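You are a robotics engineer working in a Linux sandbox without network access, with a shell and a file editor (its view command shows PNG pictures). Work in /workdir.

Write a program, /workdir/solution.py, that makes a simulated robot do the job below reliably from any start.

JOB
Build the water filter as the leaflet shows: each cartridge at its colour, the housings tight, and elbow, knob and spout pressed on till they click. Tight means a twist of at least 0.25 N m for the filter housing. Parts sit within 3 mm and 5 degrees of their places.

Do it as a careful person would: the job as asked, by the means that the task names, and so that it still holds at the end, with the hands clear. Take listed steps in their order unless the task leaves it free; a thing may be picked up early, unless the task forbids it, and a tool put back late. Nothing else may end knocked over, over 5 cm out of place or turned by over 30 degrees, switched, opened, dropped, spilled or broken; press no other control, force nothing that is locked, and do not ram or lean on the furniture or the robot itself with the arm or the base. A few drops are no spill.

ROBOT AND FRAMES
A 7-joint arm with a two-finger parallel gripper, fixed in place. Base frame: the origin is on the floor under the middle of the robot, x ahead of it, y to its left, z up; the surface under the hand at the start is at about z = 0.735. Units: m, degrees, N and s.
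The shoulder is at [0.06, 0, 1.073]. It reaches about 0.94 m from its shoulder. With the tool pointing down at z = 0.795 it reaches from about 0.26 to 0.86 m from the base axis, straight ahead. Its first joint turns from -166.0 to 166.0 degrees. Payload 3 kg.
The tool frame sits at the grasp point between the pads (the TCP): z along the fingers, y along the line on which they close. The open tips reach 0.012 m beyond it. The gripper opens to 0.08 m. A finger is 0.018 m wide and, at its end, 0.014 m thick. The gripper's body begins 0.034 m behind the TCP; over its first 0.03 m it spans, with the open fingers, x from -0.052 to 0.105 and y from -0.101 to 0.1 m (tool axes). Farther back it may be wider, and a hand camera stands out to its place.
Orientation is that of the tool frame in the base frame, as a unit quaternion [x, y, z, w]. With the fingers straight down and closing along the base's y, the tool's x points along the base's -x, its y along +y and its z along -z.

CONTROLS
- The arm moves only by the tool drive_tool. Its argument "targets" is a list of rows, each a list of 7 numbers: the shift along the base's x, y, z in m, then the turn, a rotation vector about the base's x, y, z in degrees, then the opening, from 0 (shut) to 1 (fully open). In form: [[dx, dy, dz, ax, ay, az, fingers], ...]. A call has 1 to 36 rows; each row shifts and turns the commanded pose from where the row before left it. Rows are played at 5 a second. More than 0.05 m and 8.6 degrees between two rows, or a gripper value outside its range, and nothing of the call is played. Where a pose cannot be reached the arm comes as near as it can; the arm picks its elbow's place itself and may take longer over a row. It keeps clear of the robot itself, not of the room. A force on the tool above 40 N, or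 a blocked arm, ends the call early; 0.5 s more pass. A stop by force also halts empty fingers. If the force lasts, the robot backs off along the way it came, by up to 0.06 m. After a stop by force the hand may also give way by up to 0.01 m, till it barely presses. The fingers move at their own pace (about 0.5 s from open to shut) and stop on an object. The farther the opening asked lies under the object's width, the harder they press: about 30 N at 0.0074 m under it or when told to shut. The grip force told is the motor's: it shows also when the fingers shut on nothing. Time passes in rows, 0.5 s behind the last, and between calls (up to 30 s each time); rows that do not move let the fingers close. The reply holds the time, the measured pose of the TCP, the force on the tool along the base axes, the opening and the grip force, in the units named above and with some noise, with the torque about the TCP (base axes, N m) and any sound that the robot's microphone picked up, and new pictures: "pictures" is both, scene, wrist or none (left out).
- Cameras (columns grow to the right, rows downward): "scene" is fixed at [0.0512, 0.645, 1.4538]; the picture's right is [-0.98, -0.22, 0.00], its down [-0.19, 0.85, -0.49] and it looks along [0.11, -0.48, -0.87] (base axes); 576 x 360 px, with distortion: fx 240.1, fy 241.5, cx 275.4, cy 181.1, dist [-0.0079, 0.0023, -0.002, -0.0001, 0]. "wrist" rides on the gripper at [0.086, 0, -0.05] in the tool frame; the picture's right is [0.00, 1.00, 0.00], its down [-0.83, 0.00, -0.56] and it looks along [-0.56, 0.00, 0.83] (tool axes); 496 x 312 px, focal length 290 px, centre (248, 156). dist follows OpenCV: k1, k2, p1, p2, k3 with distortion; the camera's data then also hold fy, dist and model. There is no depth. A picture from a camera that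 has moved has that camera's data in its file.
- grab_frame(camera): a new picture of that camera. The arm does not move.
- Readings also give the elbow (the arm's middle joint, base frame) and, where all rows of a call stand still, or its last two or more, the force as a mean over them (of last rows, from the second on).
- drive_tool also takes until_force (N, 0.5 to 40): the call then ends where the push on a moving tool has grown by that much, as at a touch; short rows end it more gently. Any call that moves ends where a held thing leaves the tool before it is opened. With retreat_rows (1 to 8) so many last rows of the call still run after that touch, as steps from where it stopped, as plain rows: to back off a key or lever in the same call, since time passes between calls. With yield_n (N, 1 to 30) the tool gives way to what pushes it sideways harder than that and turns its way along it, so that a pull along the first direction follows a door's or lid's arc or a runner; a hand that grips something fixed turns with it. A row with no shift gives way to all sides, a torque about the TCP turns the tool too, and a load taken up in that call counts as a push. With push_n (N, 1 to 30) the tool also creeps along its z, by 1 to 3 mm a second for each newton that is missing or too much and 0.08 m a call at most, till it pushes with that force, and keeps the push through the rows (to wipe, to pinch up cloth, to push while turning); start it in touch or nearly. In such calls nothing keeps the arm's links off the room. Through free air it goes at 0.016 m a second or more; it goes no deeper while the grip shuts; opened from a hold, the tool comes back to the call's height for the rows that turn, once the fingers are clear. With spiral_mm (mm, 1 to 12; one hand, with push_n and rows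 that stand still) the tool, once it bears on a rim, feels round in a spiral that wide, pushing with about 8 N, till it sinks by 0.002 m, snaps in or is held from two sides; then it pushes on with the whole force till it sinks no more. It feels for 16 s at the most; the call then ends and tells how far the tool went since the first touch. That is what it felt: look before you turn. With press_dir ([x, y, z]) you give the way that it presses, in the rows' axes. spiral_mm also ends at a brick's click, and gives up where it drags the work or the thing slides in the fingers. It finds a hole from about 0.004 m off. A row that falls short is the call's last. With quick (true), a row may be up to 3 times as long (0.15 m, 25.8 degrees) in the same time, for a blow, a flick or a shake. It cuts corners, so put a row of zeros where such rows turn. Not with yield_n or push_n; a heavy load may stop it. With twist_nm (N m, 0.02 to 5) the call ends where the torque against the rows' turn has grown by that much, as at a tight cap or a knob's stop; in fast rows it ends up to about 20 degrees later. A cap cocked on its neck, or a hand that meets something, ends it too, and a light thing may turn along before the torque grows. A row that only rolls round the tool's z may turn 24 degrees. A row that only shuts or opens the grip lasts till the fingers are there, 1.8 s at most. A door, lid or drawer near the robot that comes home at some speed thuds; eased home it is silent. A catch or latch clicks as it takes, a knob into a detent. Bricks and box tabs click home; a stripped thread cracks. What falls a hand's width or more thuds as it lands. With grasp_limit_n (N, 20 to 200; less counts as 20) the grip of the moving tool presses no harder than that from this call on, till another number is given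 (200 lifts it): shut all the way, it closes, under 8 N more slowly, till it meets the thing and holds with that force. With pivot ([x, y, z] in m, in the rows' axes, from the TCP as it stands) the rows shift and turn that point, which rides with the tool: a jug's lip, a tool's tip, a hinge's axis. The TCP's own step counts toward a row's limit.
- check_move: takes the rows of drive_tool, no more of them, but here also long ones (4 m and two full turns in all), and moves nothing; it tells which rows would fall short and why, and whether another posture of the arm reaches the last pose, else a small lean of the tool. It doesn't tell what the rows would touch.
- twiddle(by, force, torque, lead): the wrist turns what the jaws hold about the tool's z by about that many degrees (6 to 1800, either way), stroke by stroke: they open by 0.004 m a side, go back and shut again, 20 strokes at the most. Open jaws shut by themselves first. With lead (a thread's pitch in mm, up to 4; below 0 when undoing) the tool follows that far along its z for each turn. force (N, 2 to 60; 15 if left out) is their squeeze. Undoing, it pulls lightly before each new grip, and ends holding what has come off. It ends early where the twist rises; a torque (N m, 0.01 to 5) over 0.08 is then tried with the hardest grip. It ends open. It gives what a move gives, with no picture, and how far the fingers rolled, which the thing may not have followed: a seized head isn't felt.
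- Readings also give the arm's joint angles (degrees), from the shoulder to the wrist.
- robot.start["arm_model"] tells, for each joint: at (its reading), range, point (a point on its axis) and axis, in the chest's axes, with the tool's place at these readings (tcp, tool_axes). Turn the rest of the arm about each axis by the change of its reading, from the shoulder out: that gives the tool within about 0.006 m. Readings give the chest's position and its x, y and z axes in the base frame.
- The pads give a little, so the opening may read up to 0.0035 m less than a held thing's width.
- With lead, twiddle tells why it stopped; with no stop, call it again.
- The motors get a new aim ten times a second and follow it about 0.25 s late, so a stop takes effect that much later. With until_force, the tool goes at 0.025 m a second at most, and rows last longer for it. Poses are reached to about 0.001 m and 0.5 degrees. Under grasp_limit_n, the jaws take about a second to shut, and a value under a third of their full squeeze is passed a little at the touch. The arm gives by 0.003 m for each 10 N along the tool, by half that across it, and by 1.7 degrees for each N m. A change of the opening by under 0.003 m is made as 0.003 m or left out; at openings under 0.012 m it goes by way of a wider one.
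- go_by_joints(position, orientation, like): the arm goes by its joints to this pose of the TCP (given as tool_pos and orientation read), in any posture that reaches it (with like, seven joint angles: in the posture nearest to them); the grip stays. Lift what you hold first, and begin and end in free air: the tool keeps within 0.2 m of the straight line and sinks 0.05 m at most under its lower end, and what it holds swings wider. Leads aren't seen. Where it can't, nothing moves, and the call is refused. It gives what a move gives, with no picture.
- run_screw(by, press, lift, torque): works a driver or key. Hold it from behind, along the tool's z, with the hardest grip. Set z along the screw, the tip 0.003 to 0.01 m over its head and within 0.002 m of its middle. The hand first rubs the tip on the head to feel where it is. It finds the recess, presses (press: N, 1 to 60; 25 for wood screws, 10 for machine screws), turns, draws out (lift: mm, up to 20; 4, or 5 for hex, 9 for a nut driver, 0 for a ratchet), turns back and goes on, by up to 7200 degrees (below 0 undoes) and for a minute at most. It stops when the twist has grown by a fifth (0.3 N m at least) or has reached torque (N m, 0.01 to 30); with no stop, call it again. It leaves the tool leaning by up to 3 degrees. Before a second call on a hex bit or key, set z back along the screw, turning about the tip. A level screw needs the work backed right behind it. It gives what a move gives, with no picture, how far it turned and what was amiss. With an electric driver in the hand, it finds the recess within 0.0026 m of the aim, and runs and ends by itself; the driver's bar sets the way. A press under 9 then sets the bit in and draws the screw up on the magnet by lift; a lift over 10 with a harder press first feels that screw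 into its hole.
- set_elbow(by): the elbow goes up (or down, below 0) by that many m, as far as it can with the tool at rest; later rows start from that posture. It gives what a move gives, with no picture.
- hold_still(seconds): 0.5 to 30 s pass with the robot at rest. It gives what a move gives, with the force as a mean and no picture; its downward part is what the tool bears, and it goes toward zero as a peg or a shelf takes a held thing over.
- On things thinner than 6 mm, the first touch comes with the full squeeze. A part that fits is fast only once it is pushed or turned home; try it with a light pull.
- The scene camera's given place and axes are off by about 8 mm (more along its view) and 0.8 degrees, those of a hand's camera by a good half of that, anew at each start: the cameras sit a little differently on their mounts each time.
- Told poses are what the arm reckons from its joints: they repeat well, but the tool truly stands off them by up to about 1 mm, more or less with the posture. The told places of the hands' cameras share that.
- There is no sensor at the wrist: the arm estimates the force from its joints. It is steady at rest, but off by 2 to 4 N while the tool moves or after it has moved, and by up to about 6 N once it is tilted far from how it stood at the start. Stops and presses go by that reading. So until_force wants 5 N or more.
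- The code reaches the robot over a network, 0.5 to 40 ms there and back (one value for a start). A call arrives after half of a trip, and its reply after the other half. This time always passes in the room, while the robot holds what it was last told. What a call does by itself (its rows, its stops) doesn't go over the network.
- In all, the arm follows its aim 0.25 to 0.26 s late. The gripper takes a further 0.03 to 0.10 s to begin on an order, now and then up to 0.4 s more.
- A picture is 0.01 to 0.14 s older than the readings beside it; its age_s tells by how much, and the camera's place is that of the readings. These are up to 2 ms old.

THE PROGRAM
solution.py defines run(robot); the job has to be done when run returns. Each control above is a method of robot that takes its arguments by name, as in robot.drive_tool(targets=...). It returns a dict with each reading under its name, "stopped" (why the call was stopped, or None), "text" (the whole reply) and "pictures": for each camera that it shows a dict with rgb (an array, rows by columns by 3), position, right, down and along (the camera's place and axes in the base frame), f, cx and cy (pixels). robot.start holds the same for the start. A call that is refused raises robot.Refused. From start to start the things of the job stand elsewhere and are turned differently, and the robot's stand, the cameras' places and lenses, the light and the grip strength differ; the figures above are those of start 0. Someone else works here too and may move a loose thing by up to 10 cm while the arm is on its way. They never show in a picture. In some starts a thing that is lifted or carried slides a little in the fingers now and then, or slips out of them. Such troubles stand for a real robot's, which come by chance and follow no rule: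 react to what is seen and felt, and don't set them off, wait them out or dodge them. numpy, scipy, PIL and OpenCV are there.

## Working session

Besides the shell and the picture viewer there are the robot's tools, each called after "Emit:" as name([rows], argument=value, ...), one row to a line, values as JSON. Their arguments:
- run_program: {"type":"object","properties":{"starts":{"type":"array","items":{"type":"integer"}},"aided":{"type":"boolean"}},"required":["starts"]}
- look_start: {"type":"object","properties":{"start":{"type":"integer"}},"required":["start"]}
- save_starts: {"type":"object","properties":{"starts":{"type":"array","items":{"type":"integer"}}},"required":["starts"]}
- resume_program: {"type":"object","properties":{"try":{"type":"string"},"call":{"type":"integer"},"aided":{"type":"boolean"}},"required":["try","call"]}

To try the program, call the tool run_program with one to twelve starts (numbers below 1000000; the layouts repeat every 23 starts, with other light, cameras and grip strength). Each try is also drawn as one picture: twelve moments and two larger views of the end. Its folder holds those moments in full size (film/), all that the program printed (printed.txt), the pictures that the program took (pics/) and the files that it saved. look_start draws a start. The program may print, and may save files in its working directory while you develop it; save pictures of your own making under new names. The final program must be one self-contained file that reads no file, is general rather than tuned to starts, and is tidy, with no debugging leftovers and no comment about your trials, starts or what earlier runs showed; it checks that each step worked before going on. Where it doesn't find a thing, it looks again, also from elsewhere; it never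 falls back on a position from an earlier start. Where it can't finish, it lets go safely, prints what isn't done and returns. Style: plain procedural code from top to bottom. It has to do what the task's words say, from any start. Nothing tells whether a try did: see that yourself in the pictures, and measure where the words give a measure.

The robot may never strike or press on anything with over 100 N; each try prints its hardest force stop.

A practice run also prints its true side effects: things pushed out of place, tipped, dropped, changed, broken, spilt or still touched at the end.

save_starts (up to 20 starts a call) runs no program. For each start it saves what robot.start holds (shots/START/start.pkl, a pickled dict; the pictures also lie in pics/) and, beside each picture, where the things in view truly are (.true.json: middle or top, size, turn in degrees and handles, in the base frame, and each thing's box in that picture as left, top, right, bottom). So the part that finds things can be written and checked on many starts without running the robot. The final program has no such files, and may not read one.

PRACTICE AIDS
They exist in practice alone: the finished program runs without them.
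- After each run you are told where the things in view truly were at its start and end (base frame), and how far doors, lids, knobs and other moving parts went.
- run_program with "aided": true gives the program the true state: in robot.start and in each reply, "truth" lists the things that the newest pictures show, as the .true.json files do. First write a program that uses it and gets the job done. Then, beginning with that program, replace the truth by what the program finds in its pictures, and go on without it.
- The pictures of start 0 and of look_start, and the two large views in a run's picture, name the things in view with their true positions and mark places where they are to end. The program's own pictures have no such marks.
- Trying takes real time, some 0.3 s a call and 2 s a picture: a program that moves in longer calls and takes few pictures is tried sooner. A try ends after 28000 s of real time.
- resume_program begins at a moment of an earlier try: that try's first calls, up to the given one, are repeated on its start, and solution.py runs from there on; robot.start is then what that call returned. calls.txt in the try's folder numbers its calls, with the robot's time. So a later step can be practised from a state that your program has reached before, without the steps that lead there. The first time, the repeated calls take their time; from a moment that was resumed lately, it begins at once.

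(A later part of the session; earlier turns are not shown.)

Emit:
run_program(starts=[112,113,114,115,116,117,118,119,120,121,122,123], aided=true)

```text
start 112: the program ran to its end; ended at 1526 s after 653 calls; force stops 0; side effects: none; picture: runs/041_start112/film.png
truly, at the start (base frame, m): filter base middle [0.685, 0.373, 0.783], turned -46.0 degrees; housing seal middle [0.478, 0.392, 0.762], turned -46.0 degrees; sediment cartridge middle [0.944, 0.057, 0.784], turned 106.0 degrees; housing seal middle [0.539, 0.329, 0.762], turned -46.0 degrees; carbon cartridge middle [0.719, 0.053, 0.796], turned 66.0 degrees; housing seal middle [0.601, 0.266, 0.762], turned -46.0 degrees; mineral cartridge middle [0.804, 0.073, 0.796], turned -88.0 degrees; filter housing middle [0.465, 0.624, 0.773], turned 162.0 degrees; filter housing middle [0.501, 0.543, 0.774], turned -29.0 degrees; filter housing middle [0.347, 0.481, 0.774], turned 107.0 degrees; spout middle [0.874, 0.184, 0.845], turned -86.0 degrees; tap knob middle [0.708, 0.155, 0.756], turned -11.0 degrees; inlet elbow middle [0.676, 0.234, 0.76], turned 5.0 degrees; seal rest middle [0.539, 0.329, 0.753], turned -46.0 degrees
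truly, at the end (base frame, m): filter base middle [0.684, 0.373, 0.783], turned -46.0 degrees; housing seal middle [0.748, 0.309, 0.784], turned -67.0 degrees; sediment cartridge middle [0.622, 0.437, 0.848], turned -159.0 degrees; housing seal middle [0.622, 0.438, 0.784], turned -64.0 degrees; carbon cartridge middle [0.684, 0.373, 0.848], turned 90.0 degrees; housing seal middle [0.684, 0.373, 0.784], turned -56.0 degrees; mineral cartridge middle [0.747, 0.309, 0.848], turned -79.0 degrees; filter housing middle [0.747, 0.309, 0.848], turned 22.0 degrees; filter housing middle [0.622, 0.438, 0.848], turned -46.0 degrees; filter housing middle [0.684, 0.373, 0.848], turned -134.0 degrees; spout middle [0.789, 0.256, 0.867], turned -46.0 degrees; tap knob middle [0.775, 0.242, 0.791], turned -24.0 degrees; inlet elbow middle [0.571, 0.49, 0.797], turned -46.0 degrees; seal rest middle [0.54, 0.329, 0.753], turned -46.0 degrees
0  The water filter is built.
cpu 199 calls 653 pictures 166 t 1525.8 MB 368 forced {}

start 113: the program ran to its end; ended at 2066 s after 892 calls; force stops 0; side effects: none; picture: runs/041_start113/film.png
truly, at the start (base frame, m): filter base middle [0.651, 0.424, 0.783], turned -45.0 degrees; housing seal middle [0.443, 0.44, 0.762], turned -45.0 degrees; sediment cartridge middle [0.856, 0.075, 0.784], turned -84.0 degrees; housing seal middle [0.506, 0.378, 0.762], turned -45.0 degrees; carbon cartridge middle [0.693, 0.102, 0.796], turned -24.0 degrees; housing seal middle [0.568, 0.316, 0.762], turned -45.0 degrees; mineral cartridge middle [0.72, 0.025, 0.784], turned -138.0 degrees; filter housing middle [0.348, 0.68, 0.762], turned 32.0 degrees; filter housing middle [0.416, 0.582, 0.774], turned 41.0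 degrees; filter housing middle [0.289, 0.515, 0.773], turned -135.0 degrees; spout middle [0.841, 0.237, 0.845], turned -85.0 degrees; tap knob middle [0.665, 0.212, 0.756], turned -45.0 degrees; inlet elbow middle [0.63, 0.255, 0.763], turned -135.0 degrees; seal rest middle [0.506, 0.378, 0.753], turned -45.0 degrees; walnut pastry board middle [0.622, 0.396, 0.741], turned -45.0 degrees
truly, at the end (base frame, m): filter base middle [0.651, 0.425, 0.783], turned -45.0 degrees; housing seal middle [0.715, 0.362, 0.784], turned -73.0 degrees; sediment cartridge middle [0.588, 0.489, 0.848], turned -1.0 degrees; housing seal middle [0.588, 0.489, 0.784], turned -49.0 degrees; carbon cartridge middle [0.651, 0.425, 0.848], turned 7.0 degrees; housing seal middle [0.651, 0.426, 0.784], turned -45.0 degrees; mineral cartridge middle [0.715, 0.361, 0.848], turned -111.0 degrees; filter housing middle [0.714, 0.362, 0.848], turned 113.0 degrees; filter housing middle [0.587, 0.489, 0.848], turned -82.0 degrees; filter housing middle [0.651, 0.425, 0.848], turned -7.0 degrees; spout middle [0.757, 0.309, 0.867], turned -45.0 degrees; tap knob middle [0.743, 0.295, 0.791], turned -85.0 degrees; inlet elbow middle [0.536, 0.541, 0.797], turned -45.0 degrees; seal rest middle [0.509, 0.376, 0.753], turned -45.0 degrees; walnut pastry board middle [0.623, 0.396, 0.741], turned -45.0 degrees
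7 line_up: not got there elbow 608; insert failed elbow 608; dropped elbow 608; spiral elbow 718 [-0.25 -0.23 1.37]; insert failed spout 798; insert failed spout 809; insert failed spout 820 The water filter is built.
cpu 260 calls 892 pictures 237 t 2065.8 MB 372 forced {}

start 114: the program ran to its end; ended at 1689 s after 723 calls; force stops 0; side effects: none; picture: runs/041_start114/film.png
truly, at the start (base frame, m): filter base middle [0.617, 0.447, 0.783], turned -56.0 degrees; housing seal middle [0.408, 0.476, 0.762], turned -45.0 degrees; sediment cartridge middle [0.859, 0.082, 0.752], turned -142.0 degrees; housing seal middle [0.47, 0.414, 0.762], turned -45.0 degrees; carbon cartridge middle [0.628, 0.123, 0.784], turned -73.0 degrees; housing seal middle [0.533, 0.351, 0.762], turned -45.0 degrees; mineral cartridge middle [0.793, 0.063, 0.784], turned 18.0 degrees; filter housing middle [0.414, 0.696, 0.774], turned 13.0 degrees; filter housing middle [0.429, 0.6, 0.774], turned 53.0 degrees; filter housing middle [0.28, 0.527, 0.773], turned -135.0 degrees; spout middle [0.806, 0.272, 0.845], turned -85.0 degrees; tap knob middle [0.644, 0.226, 0.756], turned -53.0 degrees; inlet elbow middle [0.594, 0.29, 0.763], turned -135.0 degrees
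truly, at the end (base frame, m): filter base middle [0.617, 0.446, 0.783], turned -56.0 degrees; housing seal middle [0.666, 0.371, 0.784], turned -74.0 degrees; sediment cartridge middle [0.567, 0.521, 0.848], turned -154.0 degrees; housing seal middle [0.567, 0.52, 0.784], turned -43.0 degrees; carbon cartridge middle [0.617, 0.447, 0.848], turned -44.0 degrees; housing seal middle [0.617, 0.446, 0.784], turned -54.0 degrees; mineral cartridge middle [0.667, 0.372, 0.848], turned 48.0 degrees; filter housing middle [0.667, 0.372, 0.848], turned 94.0 degrees; filter housing middle [0.617, 0.446, 0.848], turned 103.0 degrees; filter housing middle [0.566, 0.521, 0.848], turned 4.0 degrees; spout middle [0.698, 0.312, 0.867], turned -56.0 degrees; tap knob middle [0.682, 0.301, 0.791], turned -114.0 degrees; inlet elbow middle [0.526, 0.581, 0.797], turned -57.0 degrees
0  The water filter is built.
cpu 216 calls 723 pictures 193 t 1688.7 MB 370 forced {}

start 115: the program ran to its end; ended at 2305 s after 966 calls; force stops 2, the hardest at 42 N; side effects: none; picture: runs/041_start115/film.png
truly, at the start (base frame, m): filter base middle [0.651, 0.495, 0.783], turned -45.0 degrees; housing seal middle [0.443, 0.511, 0.762], turned -45.0 degrees; sediment cartridge middle [0.898, 0.206, 0.784], turned -105.0 degrees; housing seal middle [0.506, 0.449, 0.762], turned -45.0 degrees; carbon cartridge middle [0.741, 0.23, 0.796], turned 53.0 degrees; housing seal middle [0.568, 0.387, 0.762], turned -45.0 degrees; mineral cartridge middle [0.697, 0.049, 0.751], turned 136.0 degrees; filter housing middle [0.479, 0.777, 0.774], turned 58.0 degrees; filter housing middle [0.421, 0.616, 0.808], turned -45.0 degrees; filter housing middle [0.344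, 0.657, 0.774], turned -146.0 degrees; spout middle [0.841, 0.308, 0.845], turned -85.0 degrees; tap knob middle [0.694, 0.3, 0.756], turned 148.0 degrees; inlet elbow middle [0.63, 0.326, 0.763], turned -135.0 degrees; seal rest middle [0.506, 0.449, 0.753], turned -45.0 degrees
truly, at the end (base frame, m): filter base middle [0.651, 0.496, 0.783], turned -46.0 degrees; housing seal middle [0.714, 0.432, 0.784], turned -73.0 degrees; sediment cartridge middle [0.588, 0.561, 0.848], turned -46.0 degrees; housing seal middle [0.587, 0.56, 0.784], turned -46.0 degrees; carbon cartridge middle [0.651, 0.496, 0.848], turned 74.0 degrees; housing seal middle [0.651, 0.496, 0.784], turned -47.0 degrees; mineral cartridge middle [0.715, 0.432, 0.848], turned -52.0 degrees; filter housing middle [0.714, 0.432, 0.848], turned 66.0 degrees; filter housing middle [0.588, 0.56, 0.848], turned -68.0 degrees; filter housing middle [0.651, 0.496, 0.848], turned 67.0 degrees; spout middle [0.552, 0.514, 0.791], turned 75.0 degrees; tap knob middle [0.742, 0.365, 0.791], turned 142.0 degrees; inlet elbow middle [0.537, 0.612, 0.797], turned -46.0 degrees; seal rest middle [0.504, 0.449, 0.753], turned -45.0 degrees
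8 spiral knob 644 [-0.19 0.88 0.74]; insert failed spout 697; insert failed spout 707; insert failed spout 718; base not seen spout 765; base not seen spout 775; base not seen spout 826; base not seen spout 836 Not done: spout
cpu 311 calls 966 pictures 286 t 2305.1 MB 412 forced {}

start 116: the program ran to its end; ended at 1616 s after 690 calls; force stops 0; side effects: none; picture: runs/041_start116/film.png
truly, at the start (base frame, m): filter base middle [0.65, 0.488, 0.783], turned -46.0 degrees; housing seal middle [0.443, 0.506, 0.762], turned -46.0 degrees; sediment cartridge middle [0.88, 0.15, 0.784], turned 24.0 degrees; housing seal middle [0.505, 0.444, 0.762], turned -46.0 degrees; carbon cartridge middle [0.714, 0.206, 0.796], turned -151.0 degrees; housing seal middle [0.566, 0.381, 0.762], turned -46.0 degrees; mineral cartridge middle [0.744, 0.155, 0.796], turned 4.0 degrees; filter housing middle [0.506, 0.749, 0.774], turned -124.0 degrees; filter housing middle [0.477, 0.65, 0.774], turned 25.0 degrees; filter housing middle [0.319, 0.612, 0.808], turned -46.0 degrees; spout middle [0.839, 0.299, 0.845], turned -86.0 degrees; tap knob middle [0.691, 0.287, 0.756], turned 172.0 degrees; inlet elbow middle [0.641, 0.322, 0.76], turned 135.0 degrees; seal rest middle [0.505, 0.444, 0.753], turned -46.0 degrees; walnut pastry board middle [0.622, 0.46, 0.741], turned -46.0 degrees
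truly, at the end (base frame, m): filter base middle [0.65, 0.488, 0.783], turned -46.0 degrees; housing seal middle [0.713, 0.425, 0.784], turned -37.0 degrees; sediment cartridge middle [0.587, 0.552, 0.848], turned 132.0 degrees; housing seal middle [0.587, 0.552, 0.784], turned -39.0 degrees; carbon cartridge middle [0.65, 0.488, 0.848], turned -128.0 degrees; housing seal middle [0.65, 0.489, 0.784], turned -46.0 degrees; mineral cartridge middle [0.713, 0.424, 0.848], turned 37.0 degrees; filter housing middle [0.713, 0.424, 0.848], turned 72.0 degrees; filter housing middle [0.65, 0.488, 0.848], turned 61.0 degrees; filter housing middle [0.587, 0.552, 0.848], turned -72.0 degrees; spout middle [0.755, 0.371, 0.867], turned -46.0 degrees; tap knob middle [0.741, 0.357, 0.791], turned 165.0 degrees; inlet elbow middle [0.536, 0.604, 0.797], turned -46.0 degrees; seal rest middle [0.506, 0.442, 0.753], turned -45.0 degrees; walnut pastry board middle [0.622, 0.46, 0.741], turned -46.0 degrees
0  The water filter is built.
cpu 232 calls 690 pictures 179 t 1616.2 MB 370 forced {}

start 117: the program ran to its end; ended at 1544 s after 647 calls; force stops 0; side effects: none; picture: runs/041_start117/film.png
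truly, at the start (base frame, m): filter base middle [0.651, 0.495, 0.783], turned -45.0 degrees; housing seal middle [0.443, 0.511, 0.762], turned -45.0 degrees; sediment cartridge middle [0.843, 0.134, 0.784], turned -116.0 degrees; housing seal middle [0.506, 0.449, 0.762], turned -45.0 degrees; carbon cartridge middle [0.73, 0.205, 0.796], turned -114.0 degrees; housing seal middle [0.568, 0.387, 0.762], turned -45.0 degrees; mineral cartridge middle [0.68, 0.109, 0.784], turned -41.0 degrees; filter housing middle [0.366, 0.785, 0.768], turned 135.0 degrees; filter housing middle [0.421, 0.616, 0.808], turned -45.0 degrees; filter housing middle [0.321, 0.566, 0.774], turned -28.0 degrees; spout middle [0.841, 0.308, 0.845], turned -85.0 degrees; tap knob middle [0.665, 0.283, 0.756], turned -45.0 degrees; inlet elbow middle [0.63, 0.326, 0.763], turned -135.0 degrees
truly, at the end (base frame, m): filter base middle [0.65, 0.495, 0.783], turned -45.0 degrees; housing seal middle [0.714, 0.432, 0.784], turned -60.0 degrees; sediment cartridge middle [0.585, 0.558, 0.848], turned -91.0 degrees; housing seal middle [0.586, 0.558, 0.784], turned -38.0 degrees; carbon cartridge middle [0.649, 0.494, 0.848], turned -95.0 degrees; housing seal middle [0.65, 0.495, 0.784], turned -41.0 degrees; mineral cartridge middle [0.714, 0.431, 0.848], turned 104.0 degrees; filter housing middle [0.714, 0.431, 0.848], turned 78.0 degrees; filter housing middle [0.586, 0.558, 0.848], turned -62.0 degrees; filter housing middle [0.65, 0.495, 0.848], turned 68.0 degrees; spout middle [0.756, 0.379, 0.867], turned -45.0 degrees; tap knob middle [0.742, 0.365, 0.791], turned -63.0 degrees; inlet elbow middle [0.534, 0.609, 0.797], turned -45.0 degrees
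3 dropped elbow 523; spiral elbow 554 [-0.13 -2.25 0.18]; spiral knob 612 [-0.27 2.06 0.78] The water filter is built.
cpu 198 calls 647 pictures 165 t 1543.9 MB 369 forced {}

start 118: the program ran to its end; ended at 1981 s after 857 calls; force stops 2, the hardest at 46 N; side effects: none; picture: runs/041_start118/film.png
truly, at the start (base frame, m): filter base middle [0.701, -0.117, 0.783], turned -91.0 degrees; housing seal middle [0.57, 0.044, 0.762], turned -91.0 degrees; sediment cartridge middle [0.634, -0.526, 0.784], turned 36.0 degrees; housing seal middle [0.568, -0.044, 0.762], turned -91.0 degrees; carbon cartridge middle [0.544, -0.366, 0.796], turned 71.0 degrees; housing seal middle [0.566, -0.132, 0.762], turned -91.0 degrees; mineral cartridge middle [0.535, -0.417, 0.796], turned 94.0 degrees; filter housing middle [0.782, 0.199, 0.774], turned 145.0 degrees; filter housing middle [0.698, 0.153, 0.774], turned 169.0 degrees; filter housing middle [0.548, 0.18, 0.774], turned -53.0 degrees; spout middle [0.698, -0.384, 0.845], turned -131.0 degrees; tap knob middle [0.587, -0.269, 0.756], turned 5.0 degrees; inlet elbow middle [0.564, -0.219, 0.763], turned 179.0 degrees; seal rest middle [0.568, -0.044, 0.753], turned -91.0 degrees; walnut pastry board middle [0.661, -0.116, 0.741], turned -91.0 degrees
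truly, at the end (base frame, m): filter base middle [0.701, -0.116, 0.783], turned -91.0 degrees; housing seal middle [0.699, -0.206, 0.784], turned -145.0 degrees; sediment cartridge middle [0.703, -0.026, 0.848], turned 75.0 degrees; housing seal middle [0.702, -0.026, 0.784], turned -102.0 degrees; carbon cartridge middle [0.701, -0.116, 0.848], turned 111.0 degrees; housing seal middle [0.702, -0.117, 0.784], turned -109.0 degrees; mineral cartridge middle [0.699, -0.207, 0.848], turned 131.0 degrees; filter housing middle [0.703, -0.026, 0.848], turned -98.0 degrees; filter housing middle [0.699, -0.206, 0.848], turned -101.0 degrees; filter housing middle [0.701, -0.116, 0.848], turned -105.0 degrees; spout middle [0.69, -0.273, 0.867], turned -91.0 degrees; tap knob middle [0.67, -0.273, 0.791], turned 54.0 degrees; inlet elbow middle [0.705, 0.046, 0.797], turned -93.0 degrees; seal rest middle [0.568, -0.047, 0.753], turned -91.0 degrees; walnut pastry board middle [0.661, -0.116, 0.741], turned -91.0 degrees
4 not well housing 407 False; line_up: not got there housing 619; insert failed housing 619; dropped housing 619 The water filter is built.
cpu 257 calls 857 pictures 245 t 1980.9 MB 370 forced {}

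start 119: the program ran to its end; ended at 1644 s after 696 calls; force stops 0; side effects: none; picture: runs/041_start119/film.png
truly, at the start (base frame, m): filter base middle [0.686, 0.389, 0.783], turned -45.0 degrees; housing seal middle [0.479, 0.405, 0.762], turned -45.0 degrees; sediment cartridge middle [0.924, 0.078, 0.784], turned -165.0 degrees; housing seal middle [0.541, 0.343, 0.762], turned -45.0 degrees; carbon cartridge middle [0.76, 0.124, 0.796], turned 52.0 degrees; housing seal middle [0.603, 0.281, 0.762], turned -45.0 degrees; mineral cartridge middle [0.848, 0.046, 0.796], turned -167.0 degrees; filter housing middle [0.503, 0.658, 0.774], turned 14.0 degrees; filter housing middle [0.436, 0.487, 0.774], turned 150.0 degrees; filter housing middle [0.321, 0.515, 0.773], turned -132.0 degrees; spout middle [0.876, 0.202, 0.845], turned -85.0 degrees; tap knob middle [0.7, 0.177, 0.756], turned -45.0 degrees; inlet elbow middle [0.665, 0.22, 0.763], turned -135.0 degrees; seal rest middle [0.541, 0.343, 0.753], turned -45.0 degrees; walnut pastry board middle [0.658, 0.361, 0.741], turned -45.0 degrees
truly, at the end (base frame, m): filter base middle [0.687, 0.391, 0.783], turned -45.0 degrees; housing seal middle [0.752, 0.327, 0.784], turned -88.0 degrees; sediment cartridge middle [0.623, 0.453, 0.848], turned -82.0 degrees; housing seal middle [0.624, 0.454, 0.784], turned -39.0 degrees; carbon cartridge middle [0.687, 0.391, 0.848], turned 69.0 degrees; housing seal middle [0.688, 0.391, 0.784], turned -82.0 degrees; mineral cartridge middle [0.751, 0.327, 0.848], turned -166.0 degrees; filter housing middle [0.751, 0.327, 0.848], turned 35.0 degrees; filter housing middle [0.623, 0.454, 0.848], turned 0.0 degrees; filter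 housing middle [0.687, 0.391, 0.848], turned 10.0 degrees; spout middle [0.793, 0.275, 0.867], turned -44.0 degrees; tap knob middle [0.779, 0.261, 0.791], turned -59.0 degrees; inlet elbow middle [0.571, 0.505, 0.797], turned -45.0 degrees; seal rest middle [0.544, 0.342, 0.753], turned -45.0 degrees; walnut pastry board middle [0.658, 0.361, 0.741], turned -45.0 degrees
4 line_up: not got there mineral 209; insert failed mineral 209; dropped mineral 209; spiral knob 661 [-0.04 -1.19 1.27] The water filter is built.
cpu 221 calls 696 pictures 183 t 1643.7 MB 369 forced {}

start 120: the program ran to its end; ended at 1677 s after 693 calls; force stops 0; side effects: none; picture: runs/041_start120/film.png
truly, at the start (base frame, m): filter base middle [0.651, 0.424, 0.783], turned -45.0 degrees; housing seal middle [0.443, 0.441, 0.762], turned -45.0 degrees; sediment cartridge middle [0.853, 0.126, 0.796], turned 138.0 degrees; housing seal middle [0.506, 0.378, 0.762], turned -45.0 degrees; carbon cartridge middle [0.681, 0.108, 0.796], turned -115.0 degrees; housing seal middle [0.568, 0.316, 0.762], turned -45.0 degrees; mineral cartridge middle [0.824, 0.044, 0.784], turned -85.0 degrees; filter housing middle [0.494, 0.658, 0.774], turned 100.0 degrees; filter housing middle [0.421, 0.545, 0.808], turned -45.0 degrees; filter housing middle [0.28, 0.517, 0.773], turned -112.0 degrees; spout middle [0.841, 0.237, 0.845], turned -85.0 degrees; tap knob middle [0.682, 0.216, 0.756], turned 148.0 degrees; inlet elbow middle [0.656, 0.271, 0.76], turned 54.0 degrees; seal rest middle [0.506, 0.378, 0.753], turned -45.0 degrees; walnut pastry board middle [0.622, 0.396, 0.741], turned -45.0 degrees
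truly, at the end (base frame, m): filter base middle [0.649, 0.424, 0.783], turned -45.0 degrees; housing seal middle [0.713, 0.359, 0.784], turned -85.0 degrees; sediment cartridge middle [0.586, 0.488, 0.848], turned -164.0 degrees; housing seal middle [0.587, 0.487, 0.784], turned -52.0 degrees; carbon cartridge middle [0.649, 0.424, 0.848], turned -83.0 degrees; housing seal middle [0.65, 0.424, 0.784], turned -59.0 degrees; mineral cartridge middle [0.713, 0.36, 0.848], turned -76.0 degrees; filter housing middle [0.713, 0.36, 0.848], turned 24.0 degrees; filter housing middle [0.586, 0.488, 0.848], turned -63.0 degrees; filter housing middle [0.649, 0.424, 0.848], turned 6.0 degrees; spout middle [0.755, 0.308, 0.867], turned -45.0 degrees; tap knob middle [0.741, 0.294, 0.791], turned 103.0 degrees; inlet elbow middle [0.535, 0.539, 0.797], turned -46.0 degrees; seal rest middle [0.508, 0.377, 0.753], turned -45.0 degrees; walnut pastry board middle [0.622, 0.396, 0.741], turned -45.0 degrees
1 spiral knob 658 [-0.59 -2.05 0.46] The water filter is built.
cpu 233 calls 693 pictures 179 t 1677.5 MB 370 forced {}

start 121: the program ran to its end; ended at 1601 s after 683 calls; force stops 0; side effects: none; picture: runs/041_start121/film.png
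truly, at the start (base frame, m): filter base middle [0.651, 0.495, 0.783], turned -45.0 degrees; housing seal middle [0.443, 0.511, 0.762], turned -45.0 degrees; sediment cartridge middle [0.893, 0.187, 0.784], turned 166.0 degrees; housing seal middle [0.506, 0.449, 0.762], turned -45.0 degrees; carbon cartridge middle [0.689, 0.176, 0.796], turned 40.0 degrees; housing seal middle [0.568, 0.387, 0.762], turned -45.0 degrees; mineral cartridge middle [0.812, 0.121, 0.784], turned 23.0 degrees; filter housing middle [0.518, 0.746, 0.774], turned 32.0 degrees; filter housing middle [0.421, 0.616, 0.808], turned -45.0 degrees; filter housing middle [0.328, 0.596, 0.774], turned 4.0 degrees; spout middle [0.841, 0.308, 0.845], turned -85.0 degrees; tap knob middle [0.669, 0.269, 0.756], turned 156.0 degrees; inlet elbow middle [0.63, 0.326, 0.763], turned -135.0 degrees
truly, at the end (base frame, m): filter base middle [0.651, 0.495, 0.783], turned -45.0 degrees; housing seal middle [0.716, 0.432, 0.784], turned -72.0 degrees; sediment cartridge middle [0.587, 0.559, 0.848], turned -122.0 degrees; housing seal middle [0.587, 0.559, 0.784], turned -48.0 degrees; carbon cartridge middle [0.651, 0.494, 0.848], turned 64.0 degrees; housing seal middle [0.651, 0.495, 0.784], turned -43.0 degrees; mineral cartridge middle [0.715, 0.431, 0.848], turned 44.0 degrees; filter housing middle [0.715, 0.431, 0.848], turned 68.0 degrees; filter housing middle [0.587, 0.558, 0.848], turned -66.0 degrees; filter housing middle [0.651, 0.495, 0.848], turned 126.0 degrees; spout middle [0.757, 0.379, 0.867], turned -45.0 degrees; tap knob middle [0.743, 0.365, 0.791], turned 140.0 degrees; inlet elbow middle [0.536, 0.61, 0.797], turned -46.0 degrees
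0  The water filter is built.
cpu 196 calls 683 pictures 179 t 1601.4 MB 369 forced {}

start 122: the program ran to its end; ended at 1550 s after 687 calls; force stops 0; side effects: none; picture: runs/041_start122/film.png
truly, at the start (base frame, m): filter base middle [0.641, 0.498, 0.783], turned -46.0 degrees; housing seal middle [0.408, 0.476, 0.762], turned -45.0 degrees; sediment cartridge middle [0.821, 0.18, 0.796], turned -116.0 degrees; housing seal middle [0.47, 0.414, 0.762], turned -45.0 degrees; carbon cartridge middle [0.635, 0.165, 0.796], turned -166.0 degrees; housing seal middle [0.533, 0.351, 0.762], turned -45.0 degrees; mineral cartridge middle [0.803, 0.088, 0.784], turned 100.0 degrees; filter housing middle [0.486, 0.703, 0.774], turned 5.0 degrees; filter housing middle [0.378, 0.572, 0.774], turned 55.0 degrees; filter housing middle [0.28, 0.613, 0.773], turned 135.0 degrees; spout middle [0.806, 0.272, 0.845], turned -85.0 degrees; tap knob middle [0.63, 0.233, 0.756], turned -134.0 degrees; inlet elbow middle [0.594, 0.29, 0.763], turned -135.0 degrees; seal rest middle [0.47, 0.414, 0.753], turned -45.0 degrees; walnut pastry board middle [0.587, 0.431, 0.741], turned -45.0 degrees
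truly, at the end (base frame, m): filter base middle [0.641, 0.498, 0.783], turned -45.0 degrees; housing seal middle [0.704, 0.434, 0.784], turned -90.0 degrees; sediment cartridge middle [0.578, 0.562, 0.848], turned -138.0 degrees; housing seal middle [0.578, 0.563, 0.784], turned -50.0 degrees; carbon cartridge middle [0.642, 0.498, 0.848], turned -49.0 degrees; housing seal middle [0.641, 0.499, 0.784], turned -37.0 degrees; mineral cartridge middle [0.704, 0.434, 0.848], turned 113.0 degrees; filter housing middle [0.704, 0.434, 0.848], turned 51.0 degrees; filter housing middle [0.578, 0.562, 0.848], turned 67.0 degrees; filter housing middle [0.641, 0.498, 0.848], turned 59.0 degrees; spout middle [0.746, 0.381, 0.867], turned -45.0 degrees; tap knob middle [0.732, 0.367, 0.791], turned -159.0 degrees; inlet elbow middle [0.527, 0.614, 0.797], turned -45.0 degrees; seal rest middle [0.473, 0.411, 0.753], turned -45.0 degrees; walnut pastry board middle [0.587, 0.431, 0.741], turned -45.0 degrees
1 spiral knob 651 [ 0.06 -0.89 2.41] The water filter is built.
cpu 158 calls 687 pictures 180 t 1550.1 MB 369 forced {}

start 123: the program ran to its end; ended at 1746 s after 759 calls; force stops 0; side effects: none; picture: runs/041_start123/film.png
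truly, at the start (base frame, m): filter base middle [0.71, -0.16, 0.783], turned -90.0 degrees; housing seal middle [0.575, -0.002, 0.762], turned -90.0 degrees; sediment cartridge middle [0.593, -0.539, 0.784], turned 160.0 degrees; housing seal middle [0.575, -0.09, 0.762], turned -90.0 degrees; carbon cartridge middle [0.535, -0.417, 0.796], turned 134.0 degrees; housing seal middle [0.575, -0.178, 0.762], turned -90.0 degrees; mineral cartridge middle [0.487, -0.513, 0.784], turned 41.0 degrees; filter housing middle [0.804, 0.155, 0.774], turned 137.0 degrees; filter housing middle [0.645, 0.131, 0.774], turned 36.0 degrees; filter housing middle [0.549, 0.178, 0.774], turned -180.0 degrees; spout middle [0.712, -0.427, 0.845], turned -130.0 degrees; tap knob middle [0.57, -0.32, 0.756], turned -90.0 degrees; inlet elbow middle [0.576, -0.265, 0.763], turned 180.0 degrees
truly, at the end (base frame, m): filter base middle [0.712, -0.158, 0.783], turned -90.0 degrees; housing seal middle [0.713, -0.248, 0.784], turned -122.0 degrees; sediment cartridge middle [0.713, -0.069, 0.848], turned -160.0 degrees; housing seal middle [0.714, -0.069, 0.784], turned -95.0 degrees; carbon cartridge middle [0.713, -0.159, 0.848], turned 157.0 degrees; housing seal middle [0.713, -0.159, 0.784], turned -109.0 degrees; mineral cartridge middle [0.712, -0.249, 0.848], turned 65.0 degrees; filter housing middle [0.712, -0.158, 0.848], turned -127.0 degrees; filter housing middle [0.713, -0.068, 0.848], turned -106.0 degrees; filter housing middle [0.712, -0.248, 0.848], turned 60.0 degrees; spout middle [0.704, -0.316, 0.867], turned -90.0 degrees; tap knob middle [0.685, -0.315, 0.791], turned -126.0 degrees; inlet elbow middle [0.713, 0.004, 0.797], turned -91.0 degrees
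truly, parts that move: grounds drawer slides from 0 (shut) to 80 (open) mm: -0 at the start, -0 to -0 on the way, -0 at the end
5 not well seal 86 True; line_up: not got there housing 521; insert failed housing 521; dropped housing 521; spiral knob 724 [-0.72 -0.3 0.81] The water filter is built.
cpu 214 calls 759 pictures 207 t 1745.9 MB 371 forced {}
```

```bash
cd /workdir; awk '/spout/&&!f{f=1} f' runs/041_start115/out.txt | sed -n '1,200p' | grep -n "" | awk -F: '{print}' | grep -A200 "('spout'" | cut -c1-230 | head -120
```

```text
28:[657 p172] ('spout', 157, 24) at [870. 305. 847.] up0.99 err [-0.69  0.48  0.08] yaw 0.0 tilt 6/6 w10 cost 0.1 tilt -15 h 162 yaw 90 direct
29:   still_there 0.76 0.27 [ 0.63  0.27 -0.  ]
30:   gripped 9.1 42.1
31:   lower 34.1 [ 0.45 -1.23] [-0.1, 0.3, -2.1] 
32:   measure_grip [0.53 0.69] gain 0.07 [-0.26 -0.34  0.33] [ 0.07 -0.02 -0.19] ERR [-0.4  1.7  0.2] tilt 0/1
33:   base_seen 0.74 [ 0.35  0.56 -0.03] [-0.    0.   -0.52]
34:   stub 0.45 [-0.25 -1.06 -0.  ]
35:   lower 16.6 [-0.19 -0.68] [0.0, -0.6, -0.2] stopped in row 12: the force on the tool changed by as much as was asked; the commanded pose now lies on the row's line, as far along as the tool got
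36:   lower 16.8 [0.67 0.08] [1.6, -0.1, 0.1] stopped in row 12: the force on the tool changed by as much as was asked; the commanded pose now lies on the row's line, as far along as the tool got
37:   lower 17.1 [0.73 0.25] [-0.7, 0.9, -0.1] stopped in row 11: the force on the tool changed by as much as was asked; the commanded pose now lies on the row's line, as far along as the tool got
38:   lower 16.9 [ 0.42 -0.33] [-0.7, -1.0, 0.0] stopped in row 11: the force on the tool changed by as much as was asked; the commanded pose now lies on the row's line, as far along as the tool got
39:   lower 17.2 [-0.25  0.57] [-0.2, -0.7, 0.7] stopped in row 11: the force on the tool changed by as much as was asked; the commanded pose now lies on the row's line, as far along as the tool got
40:   lower 17.2 [-1.03  0.19] [-0.2, -0.6, 0.2] stopped in row 11: the force on the tool changed by as much as was asked; the commanded pose now lies on the row's line, as far along as the tool got
41:   lower 17.4 [0.67 0.58] [-0.5, -0.1, 0.1] stopped in row 11: the force on the tool changed by as much as was asked; the commanded pose now lies on the row's line, as far along as the tool got
42:   lower 17.6 [0.61 0.38] [-0.5, 0.0, 0.5] stopped in row 11: the force on the tool changed by as much as was asked; the commanded pose now lies on the row's line, as far along as the tool got
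43:   lower -0.5 [ 0.18 -0.78] [-0.8, -0.3, 0.5] stopped in row 20: the force on the tool changed by as much as was asked; the commanded pose now lies on the row's line, as far along as the tool got
44:   lower -0.3 [ 1.13 -1.1 ] [0.6, -0.7, 0.7] stopped in row 16: the force on the tool changed by as much as was asked; the commanded pose now lies on the row's line, as far along as the tool got
45:   lower -0.1 [ 2.2  -0.02] [-4.4, -4.3, 24.1] 
46:   lower 0.2 [4.5  0.93] [-1.6, -1.1, 3.7] stopped in row 14: the force on the tool passed its limit at 42 N (the readings are from after the stop); the commanded pose is now the measured one
47:!! insert failed spout 697
48:   lower 33.5 [-0.1   0.22] [-1.3, -0.4, -2.1] 
49:   measure_grip [0.33 0.53] gain 0.2 [ 0.44 -0.49 -0.02] [ 0.13  0.13 -0.09] ERR [-1.   8.3 -1.5] tilt 0/6
50:   stub 0.3 [-0.76 -0.67 -0.  ]
51:   lower 0.4 [-0.2   0.37] [0.9, -0.1, -0.7] stopped in row 21: the force on the tool changed by as much as was asked; the commanded pose now lies on the row's line, as far along as the tool got
52:   lower 0.6 [ 0.53 -0.  ] [0.8, -0.6, -0.5] stopped in row 17: the force on the tool changed by as much as was asked; the commanded pose now lies on the row's line, as far along as the tool got
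53:   lower 0.9 [1.83 0.47] [-3.2, -3.8, 24.6] 
54:   lower 1.0 [4.75 0.72] [-1.2, -2.1, 4.6] stopped in row 12: the force on the tool passed its limit at 40 N (the readings are from after the stop); the commanded pose is now the measured one
55:!! insert failed spout 707
56:   lower 33.5 [0.03 0.28] [1.0, -0.3, -0.7] 
57:   measure_grip [0.31 0.67] gain 0.18 [2.13 0.18 7.44] [-0.11  0.04 -0.12] ERR [ 1.2  9.6 -9.2] tilt 0/7
58:   stub 0.0 [0. 0. 0.]
59:   lower -6.7 [-0.34  0.79] [1.2, -1.4, 0.8] stopped in row 24: the force on the tool changed by as much as was asked; the commanded pose now lies on the row's line, as far along as the tool got
60:   lower -6.7 [0.43 0.22] [-1.7, -2.9, 13.2] 
61:   lower -6.4 [2.06 0.5 ] [-4.3, -3.7, 25.0] 
62:   lower -6.3 [3.23 1.02] [-5.1, -4.9, 36.2] 
63:!! insert failed spout 718
64:   lower 35.4 [ 0.56 -0.14] [0.1, -0.5, -0.7] 
65:   measure_grip [0.28 0.6 ] gain 0.23 [-0.22 -0.02  0.13] [-0.02 -0.06 -0.04] ERR [ 4.4  8.4 -9.4] tilt 0/7
66:   lower -4.8 [ 0.47 -0.03] [-0.6, -0.5, 0.2] stopped in row 24: the force on the tool changed by as much as was asked; the commanded pose now lies on the row's line, as far along as the tool got
67:   likeliest base 60 [0.04, 0.32] at [651. 496. 765.] moved [ 0.53  1.01 -0.  ]
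68:   likeliest spout 60 [0.16, 0.0, 0.03] at [793. 263. 813.] moved [-82.46 -48.99 -27.53]
69:   likeliest stand 130 [0.43, 0.55] at [876. 311. 764.] moved [ 0.95 -1.14  0.  ]
70:   likeliest spout 220 [0.23, 0.0, 0.02] at [796. 258. 806.] moved [-80.07 -54.05 -34.72]
71:   likeliest spout 60 [0.24, 0.29, 0.02] at [795. 258. 806.] moved [-0.38  0.1   0.35]
72:[754 p193] ('spout', 157, 24) at [795. 258. 806.] up0.39 err [-0.71  0.75  1.53] yaw 0.2 tilt 67/67 w10 cost 17.5 tilt 35 h 163 yaw 90 stop [778. 401. 785.] up 1.00
73:   still_there 0.62 0.2 [ 0.13 -0.41 -0.  ]
74:   gripped 9.4 41.8
75:   lower 34.6 [0.4  0.94] [-0.9, -0.9, -0.9] 
76:   measure_grip [0.84 0.87] gain 0.03 [-1.08  0.21 -1.24] [-0.1  -0.33  0.01] ERR [-2.4  1.4  0.4] tilt 0/0
77:   base_seen 0.0 [0. 0. 0.] [0. 0. 0.]
78:!! base not seen spout 765
79:   likeliest base 60 [0.38, 0.39] at [651. 496. 765.] moved [-0.02 -0.31 -0.  ]
80:   lower 34.1 [0.44 0.06] [0.2, 0.0, -0.9] 
81:   measure_grip [0.86 0.86] gain 0.01 [-0.08  0.1   0.04] [-0.05  0.01  0.  ] ERR [-2.2  1.3  1.2] tilt 0/0
82:   base_seen 0.0 [0. 0. 0.] [0. 0. 0.]
83:!! base not seen spout 775
84:   likeliest base 60 [0.38, 0.39] at [651. 496. 765.] moved [-0.08  0.1  -0.  ]
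85:   likeliest base 60 [0.32, 0.31] at [651. 496. 764.] moved [ 0.39  0.16 -1.31]
86:   likeliest spout 60 [0.23, 0.14, 0.0] at [500. 469. 800.] moved [ 0.71 -0.42  4.74]
87:[797 p210] ('spout', 157, 24) at [500. 469. 800.] up0.49 err [-0.03  2.64  1.8 ] yaw -2.1 tilt 61/61 w10 cost 17.5 tilt -25 h 160 yaw -90 stop [778. 401. 784.] up 1.00
88:   still_there 0.34 0.11 [-0.06  0.06 -0.  ]
89:   likeliest base 60 [0.03, 0.28] at [651. 496. 764.] moved [-0.12 -0.11  0.  ]
90:   likeliest spout 60 [0.24, 0.23, 0.0] at [499. 469. 800.] moved [-0.84 -0.1   0.18]
91:[813 p217] ('spout', 157, 24) at [499. 469. 800.] up0.49 err [-0.86  2.53  1.97] yaw -2.1 tilt 61/61 w10 cost 17.5 tilt -25 h 160 yaw -90 stop [778. 401. 784.] up 1.00
92:   still_there 0.4 0.13 [-0.06 -0.78 -0.  ]
93:   gripped 9.1 41.7
94:   lower 35.0 [ 0.22 -1.03] [-0.6, 0.6, -0.6] 
95:   measure_grip [0.44 0.79] gain 0.22 [-0.12 -0.29  0.09] [ 0.12 -0.05 -0.03] ERR [-2.5 -1.4  1.3] tilt 0/1
96:   base_seen 0.0 [0. 0. 0.] [0. 0. 0.]
97:!! base not seen spout 826
98:   likeliest base 60 [0.02, 0.29] at [651. 496. 764.] moved [0.15 0.14 0.  ]
99:   lower 35.2 [ 0.17 -0.15] [0.2, -0.3, -2.0] 
100:   measure_grip [0.52 0.54] gain 0.1 [10.45  0.13 22.29] [-0.1   0.03  0.03] ERR [ -1.7  -1.9 -22.5] tilt 0/1
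101:   base_seen 0.0 [0. 0. 0.] [0. 0. 0.]
102:!! base not seen spout 836
103:   likeliest base 60 [0.34, 0.34] at [651. 497. 764.] moved [0.   0.14 0.  ]
104:   likeliest base 60 [0.04, 0.24] at [651. 496. 764.] moved [-0.25 -0.29  0.01]
105:   likeliest spout 60 [0.09, 0.03, 0.0] at [502. 460. 770.] moved [ 22.94 -51.1  -50.18]
106:   likeliest stand 130 [0.02, 0.06] at [873. 316. 764.] moved [-3.19  5.18 -0.  ]
107:   likeliest spout 220 [0.08, 0.04, 0.0] at [521. 453. 770.] moved [ 42.5  -58.02 -50.22]
108:   likeliest spout 60 [0.11, 0.05, 0.0] at [516. 451. 770.] moved [-4.89 -2.53  0.02]
109:   likeliest stand 130 [0.5, 0.65] at [877. 311. 764.] moved [ 0.84 -0.21  0.  ]
110:   likeliest spout 450 [0.11, 0.01] at [644. 439. 758.] moved [122.46 -14.6  -12.06]
111:   likeliest spout 60 [0.1, 0.16, 0.02] at [644. 439. 758.] moved [ 0.65 -0.01 -0.03]
112:   likeliest stand 130 [0.51, 0.66] at [877. 311. 764.] moved [0.09 0.1  0.  ]
113:   likeliest spout 700 [0.1, 0.01] at [553. 531. 757.] moved [-91.13  92.86  -1.18]
114:   likeliest spout 60 [0.1, 0.03, 0.03] at [539. 539. 793.] moved [-13.77   7.91  35.36]
115:   likeliest spout 60 [0.11, 0.21, 0.02] at [646. 438. 758.] moved [ 1.49 -0.55 -0.04]
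116:[933 p271] ('spout', 157, 24) at [646. 438. 758.] up-0.06 err [114.49 -52.82 -33.96] yaw -152.3 tilt 93/50 NO PLAN
117:   likeliest spout 60 [0.08, 0.19, 0.03] at [645. 438. 758.] moved [-1.02  0.35 -0.07]
118:[939 p274] ('spout', 157, 24) at [645. 438. 758.] up-0.06 err [113.64 -52.62 -34.02] yaw -152.7 tilt 93/50 NO PLAN
119:   likeliest spout 60 [0.12, 0.22, 0.02] at [645. 438. 758.] moved [ 0.3  -0.27 -0.04]
120:[945 p277] ('spout', 157, 24) at [645. 438. 758.] up-0.06 err [114.04 -52.98 -34.06] yaw -153.0 tilt 93/50 NO PLAN
121:   likeliest spout 60 [0.11, 0.13, 0.02] at [644. 438. 758.] moved [-0.95  0.35 -0.02]
122:   likeliest stand 130 [0.43, 0.58] at [877. 310. 764.] moved [-3.51  2.15 -0.  ]
123:   likeliest spout 220 [0.09, 0.2, 0.02] at [646. 438. 758.] moved [ 0.4  -0.26 -0.02]
124:   likeliest spout 60 [0.1, 0.23, 0.03] at [644. 440. 758.] moved [-1.86  2.11  0.02]
125:[964 p286] ('spout', 157, 24) at [644. 440. 758.] up-0.06 err [112.5  -51.06 -34.06] yaw -152.8 tilt 93/50 NO PLAN
126:Not done: spout
```

```bash
cd /workdir && grep -A200 "('spout'" runs/041_start113/out.txt | cut -c1-230 | head -90
```

```text
[781 p208] ('spout', 157, 24) at [874. 232. 846.] up0.99 err [ 0.75  0.73 -0.25] yaw -0.1 tilt 6/6 w10 cost 0.2 tilt -15 h 162 yaw 90 direct
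   still_there 0.64 0.26 [-0.19  0.38 -0.  ]
   gripped 9.2 35.2
   lower 33.6 [0.26 0.17] [0.2, 2.0, -1.7] 
   measure_grip [0.43 0.7 ] gain 0.09 [ 0.01 -0.04  5.48] [-0.   -0.43 -0.04] ERR [-3.   6.  -7.2] tilt 1/5
   base_seen 0.81 [-0.09  0.11  0.01] [ 0.    0.   -0.07]
   stub 0.45 [-0.41  0.05 -0.  ]
   lower -5.8 [0.23 0.35] [0.4, 0.9, -0.1] stopped in row 24: the force on the tool changed by as much as was asked; the commanded pose now lies on the row's line, as far along as the tool got
   lower -5.7 [0.92 0.62] [-3.2, -0.6, 14.2] 
   lower -7.9 [3.48 0.41] [-4.1, -1.6, 24.2] 
   lower -9.1 [1.84 0.55] [-5.4, -2.5, 34.8] 
!! insert failed spout 798
   lower 33.8 [-0.09  0.07] [1.0, 1.6, -0.7] 
   measure_grip [0.2  0.41] gain 0.17 [ 2.79 -0.26  5.67] [0.07 0.38 0.01] ERR [ -6.4   7.8 -16.4] tilt 0/7
   stub 0.0 [0. 0. 0.]
   lower -16.4 [2.04 0.2 ] [0.4, 1.8, -0.4] stopped in row 29: the force on the tool changed by as much as was asked; the commanded pose now lies on the row's line, as far along as the tool got
   lower -16.3 [2.22 0.76] [0.5, 2.0, -0.7] 
   lower -15.6 [1.04 0.6 ] [0.7, 1.6, -1.8] 
   lower -16.2 [-0.88  0.51] [0.9, 1.7, -2.0] 
!! insert failed spout 809
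   lower 33.4 [1.08 0.8 ] [0.6, 0.4, -2.0] 
   measure_grip [0.31 0.34] gain 0.21 [ 3.96 -0.29 12.96] [0.07 0.12 0.03] ERR [ -6.    7.6 -30.3] tilt 0/7
   stub 0.0 [0. 0. 0.]
   lower -26.2 [-0.2  -0.54] [0.7, 1.8, -1.5] 
   lower -16.9 [ 0.1  -0.34] [0.8, 2.2, -1.9] 
   lower -17.0 [ 0.1  -0.34] [0.7, 2.3, -1.8] 
   lower -16.2 [ 0.1  -0.34] [0.4, 2.3, -2.2] 
!! insert failed spout 820
   lower 35.9 [ 0.32 -0.19] [1.2, 3.2, -1.5] 
   measure_grip [0.2  0.29] gain 0.03 [ 2.28 -0.26  8.67] [ 0.05 -0.02 -0.01] ERR [ -1.5   9.7 -39.6] tilt 0/7
   lower -23.5 [ 0.17 -0.18] [0.4, 1.7, -0.6] 
   likeliest base 60 [0.29, 0.29] at [651. 426. 764.] moved [-0.01  0.2   0.  ]
   likeliest spout 60 [0.3, 0.01, 0.03] at [835. 115. 756.] moved [ -45.63 -122.68  -65.66]
   likeliest spout 60 [0.31, 0.29, 0.01] at [834. 116. 755.] moved [-0.35  0.54 -0.96]
[848 p226] ('spout', 157, 24) at [834. 116. 755.] up0.09 err [-0.25  0.1  -0.12] yaw -1.3 tilt 85/85 w10 cost 12.9 tilt 80 h 107 yaw 0 stop [881. 237. 760.] up 1.00
   still_there 0.55 0.22 [-0.29 -0.19 -0.  ]
   gripped 8.9 35.3
   lower 35.1 [0.08 0.57] [-0.1, 0.9, -7.2] 
   measure_grip [0.6 0.5] gain 0.02 [0.09 0.05 0.59] [ 0.05  0.11 -0.  ] ERR [0.7 0.1 0.9] tilt 0/1
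   lower 1.8 [-0.49  0.36] [-0.4, 2.2, -5.7] stopped in row 20: the force on the tool changed by as much as was asked; the commanded pose now lies on the row's line, as far along as the tool got
   likeliest spout 60 [0.21, 0.18, 0.3] at [872. 239. 846.] moved [-8.86  1.96 -0.41]
[870 p232] ('spout', 157, 24) at [872. 239. 846.] up0.99 err [ 0.08 -0.23 -0.39] yaw 1.8 tilt 6/6 w10 cost 0.0 tilt -10 h 162 yaw 90 direct
   still_there 0.41 0.18 [ 0.59  0.18 -0.  ]
   gripped 9.2 35.5
   lower 33.4 [0.19 0.24] [0.3, 2.1, 0.1] 
   measure_grip [0.82 0.83] gain 0.01 [-0.49 -0.83  0.25] [ 0.3  -0.1   0.13] ERR [ 0.5  0.6 -0.1] tilt 0/1
   base_seen 0.79 [-0.05 -0.42  0.01] [-0.    0.    0.03]
   stub 0.3 [-0.06 -0.04 -0.  ]
   lower 1.0 [0.2  0.37] [-0.4, 2.0, 0.8] stopped in row 20: the force on the tool changed by as much as was asked; the commanded pose now lies on the row's line, as far along as the tool got
   [call 884 heard snap]
   lower -0.3 [-0.1  -0.02] [-2.7, -0.4, 1.0] stopped in row 15: the force on the tool changed by as much as was asked; the commanded pose now lies on the row's line, as far along as the tool got
   base_seen 0.76 [ 0.11 -0.23  0.03] [0.   0.   0.02]
   inspect [0.69 0.66 0.53] 0.15 [-0.08 -0.48  0.75] [ 0.11 -0.3  -0.5 ]
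The water filter is built.
```

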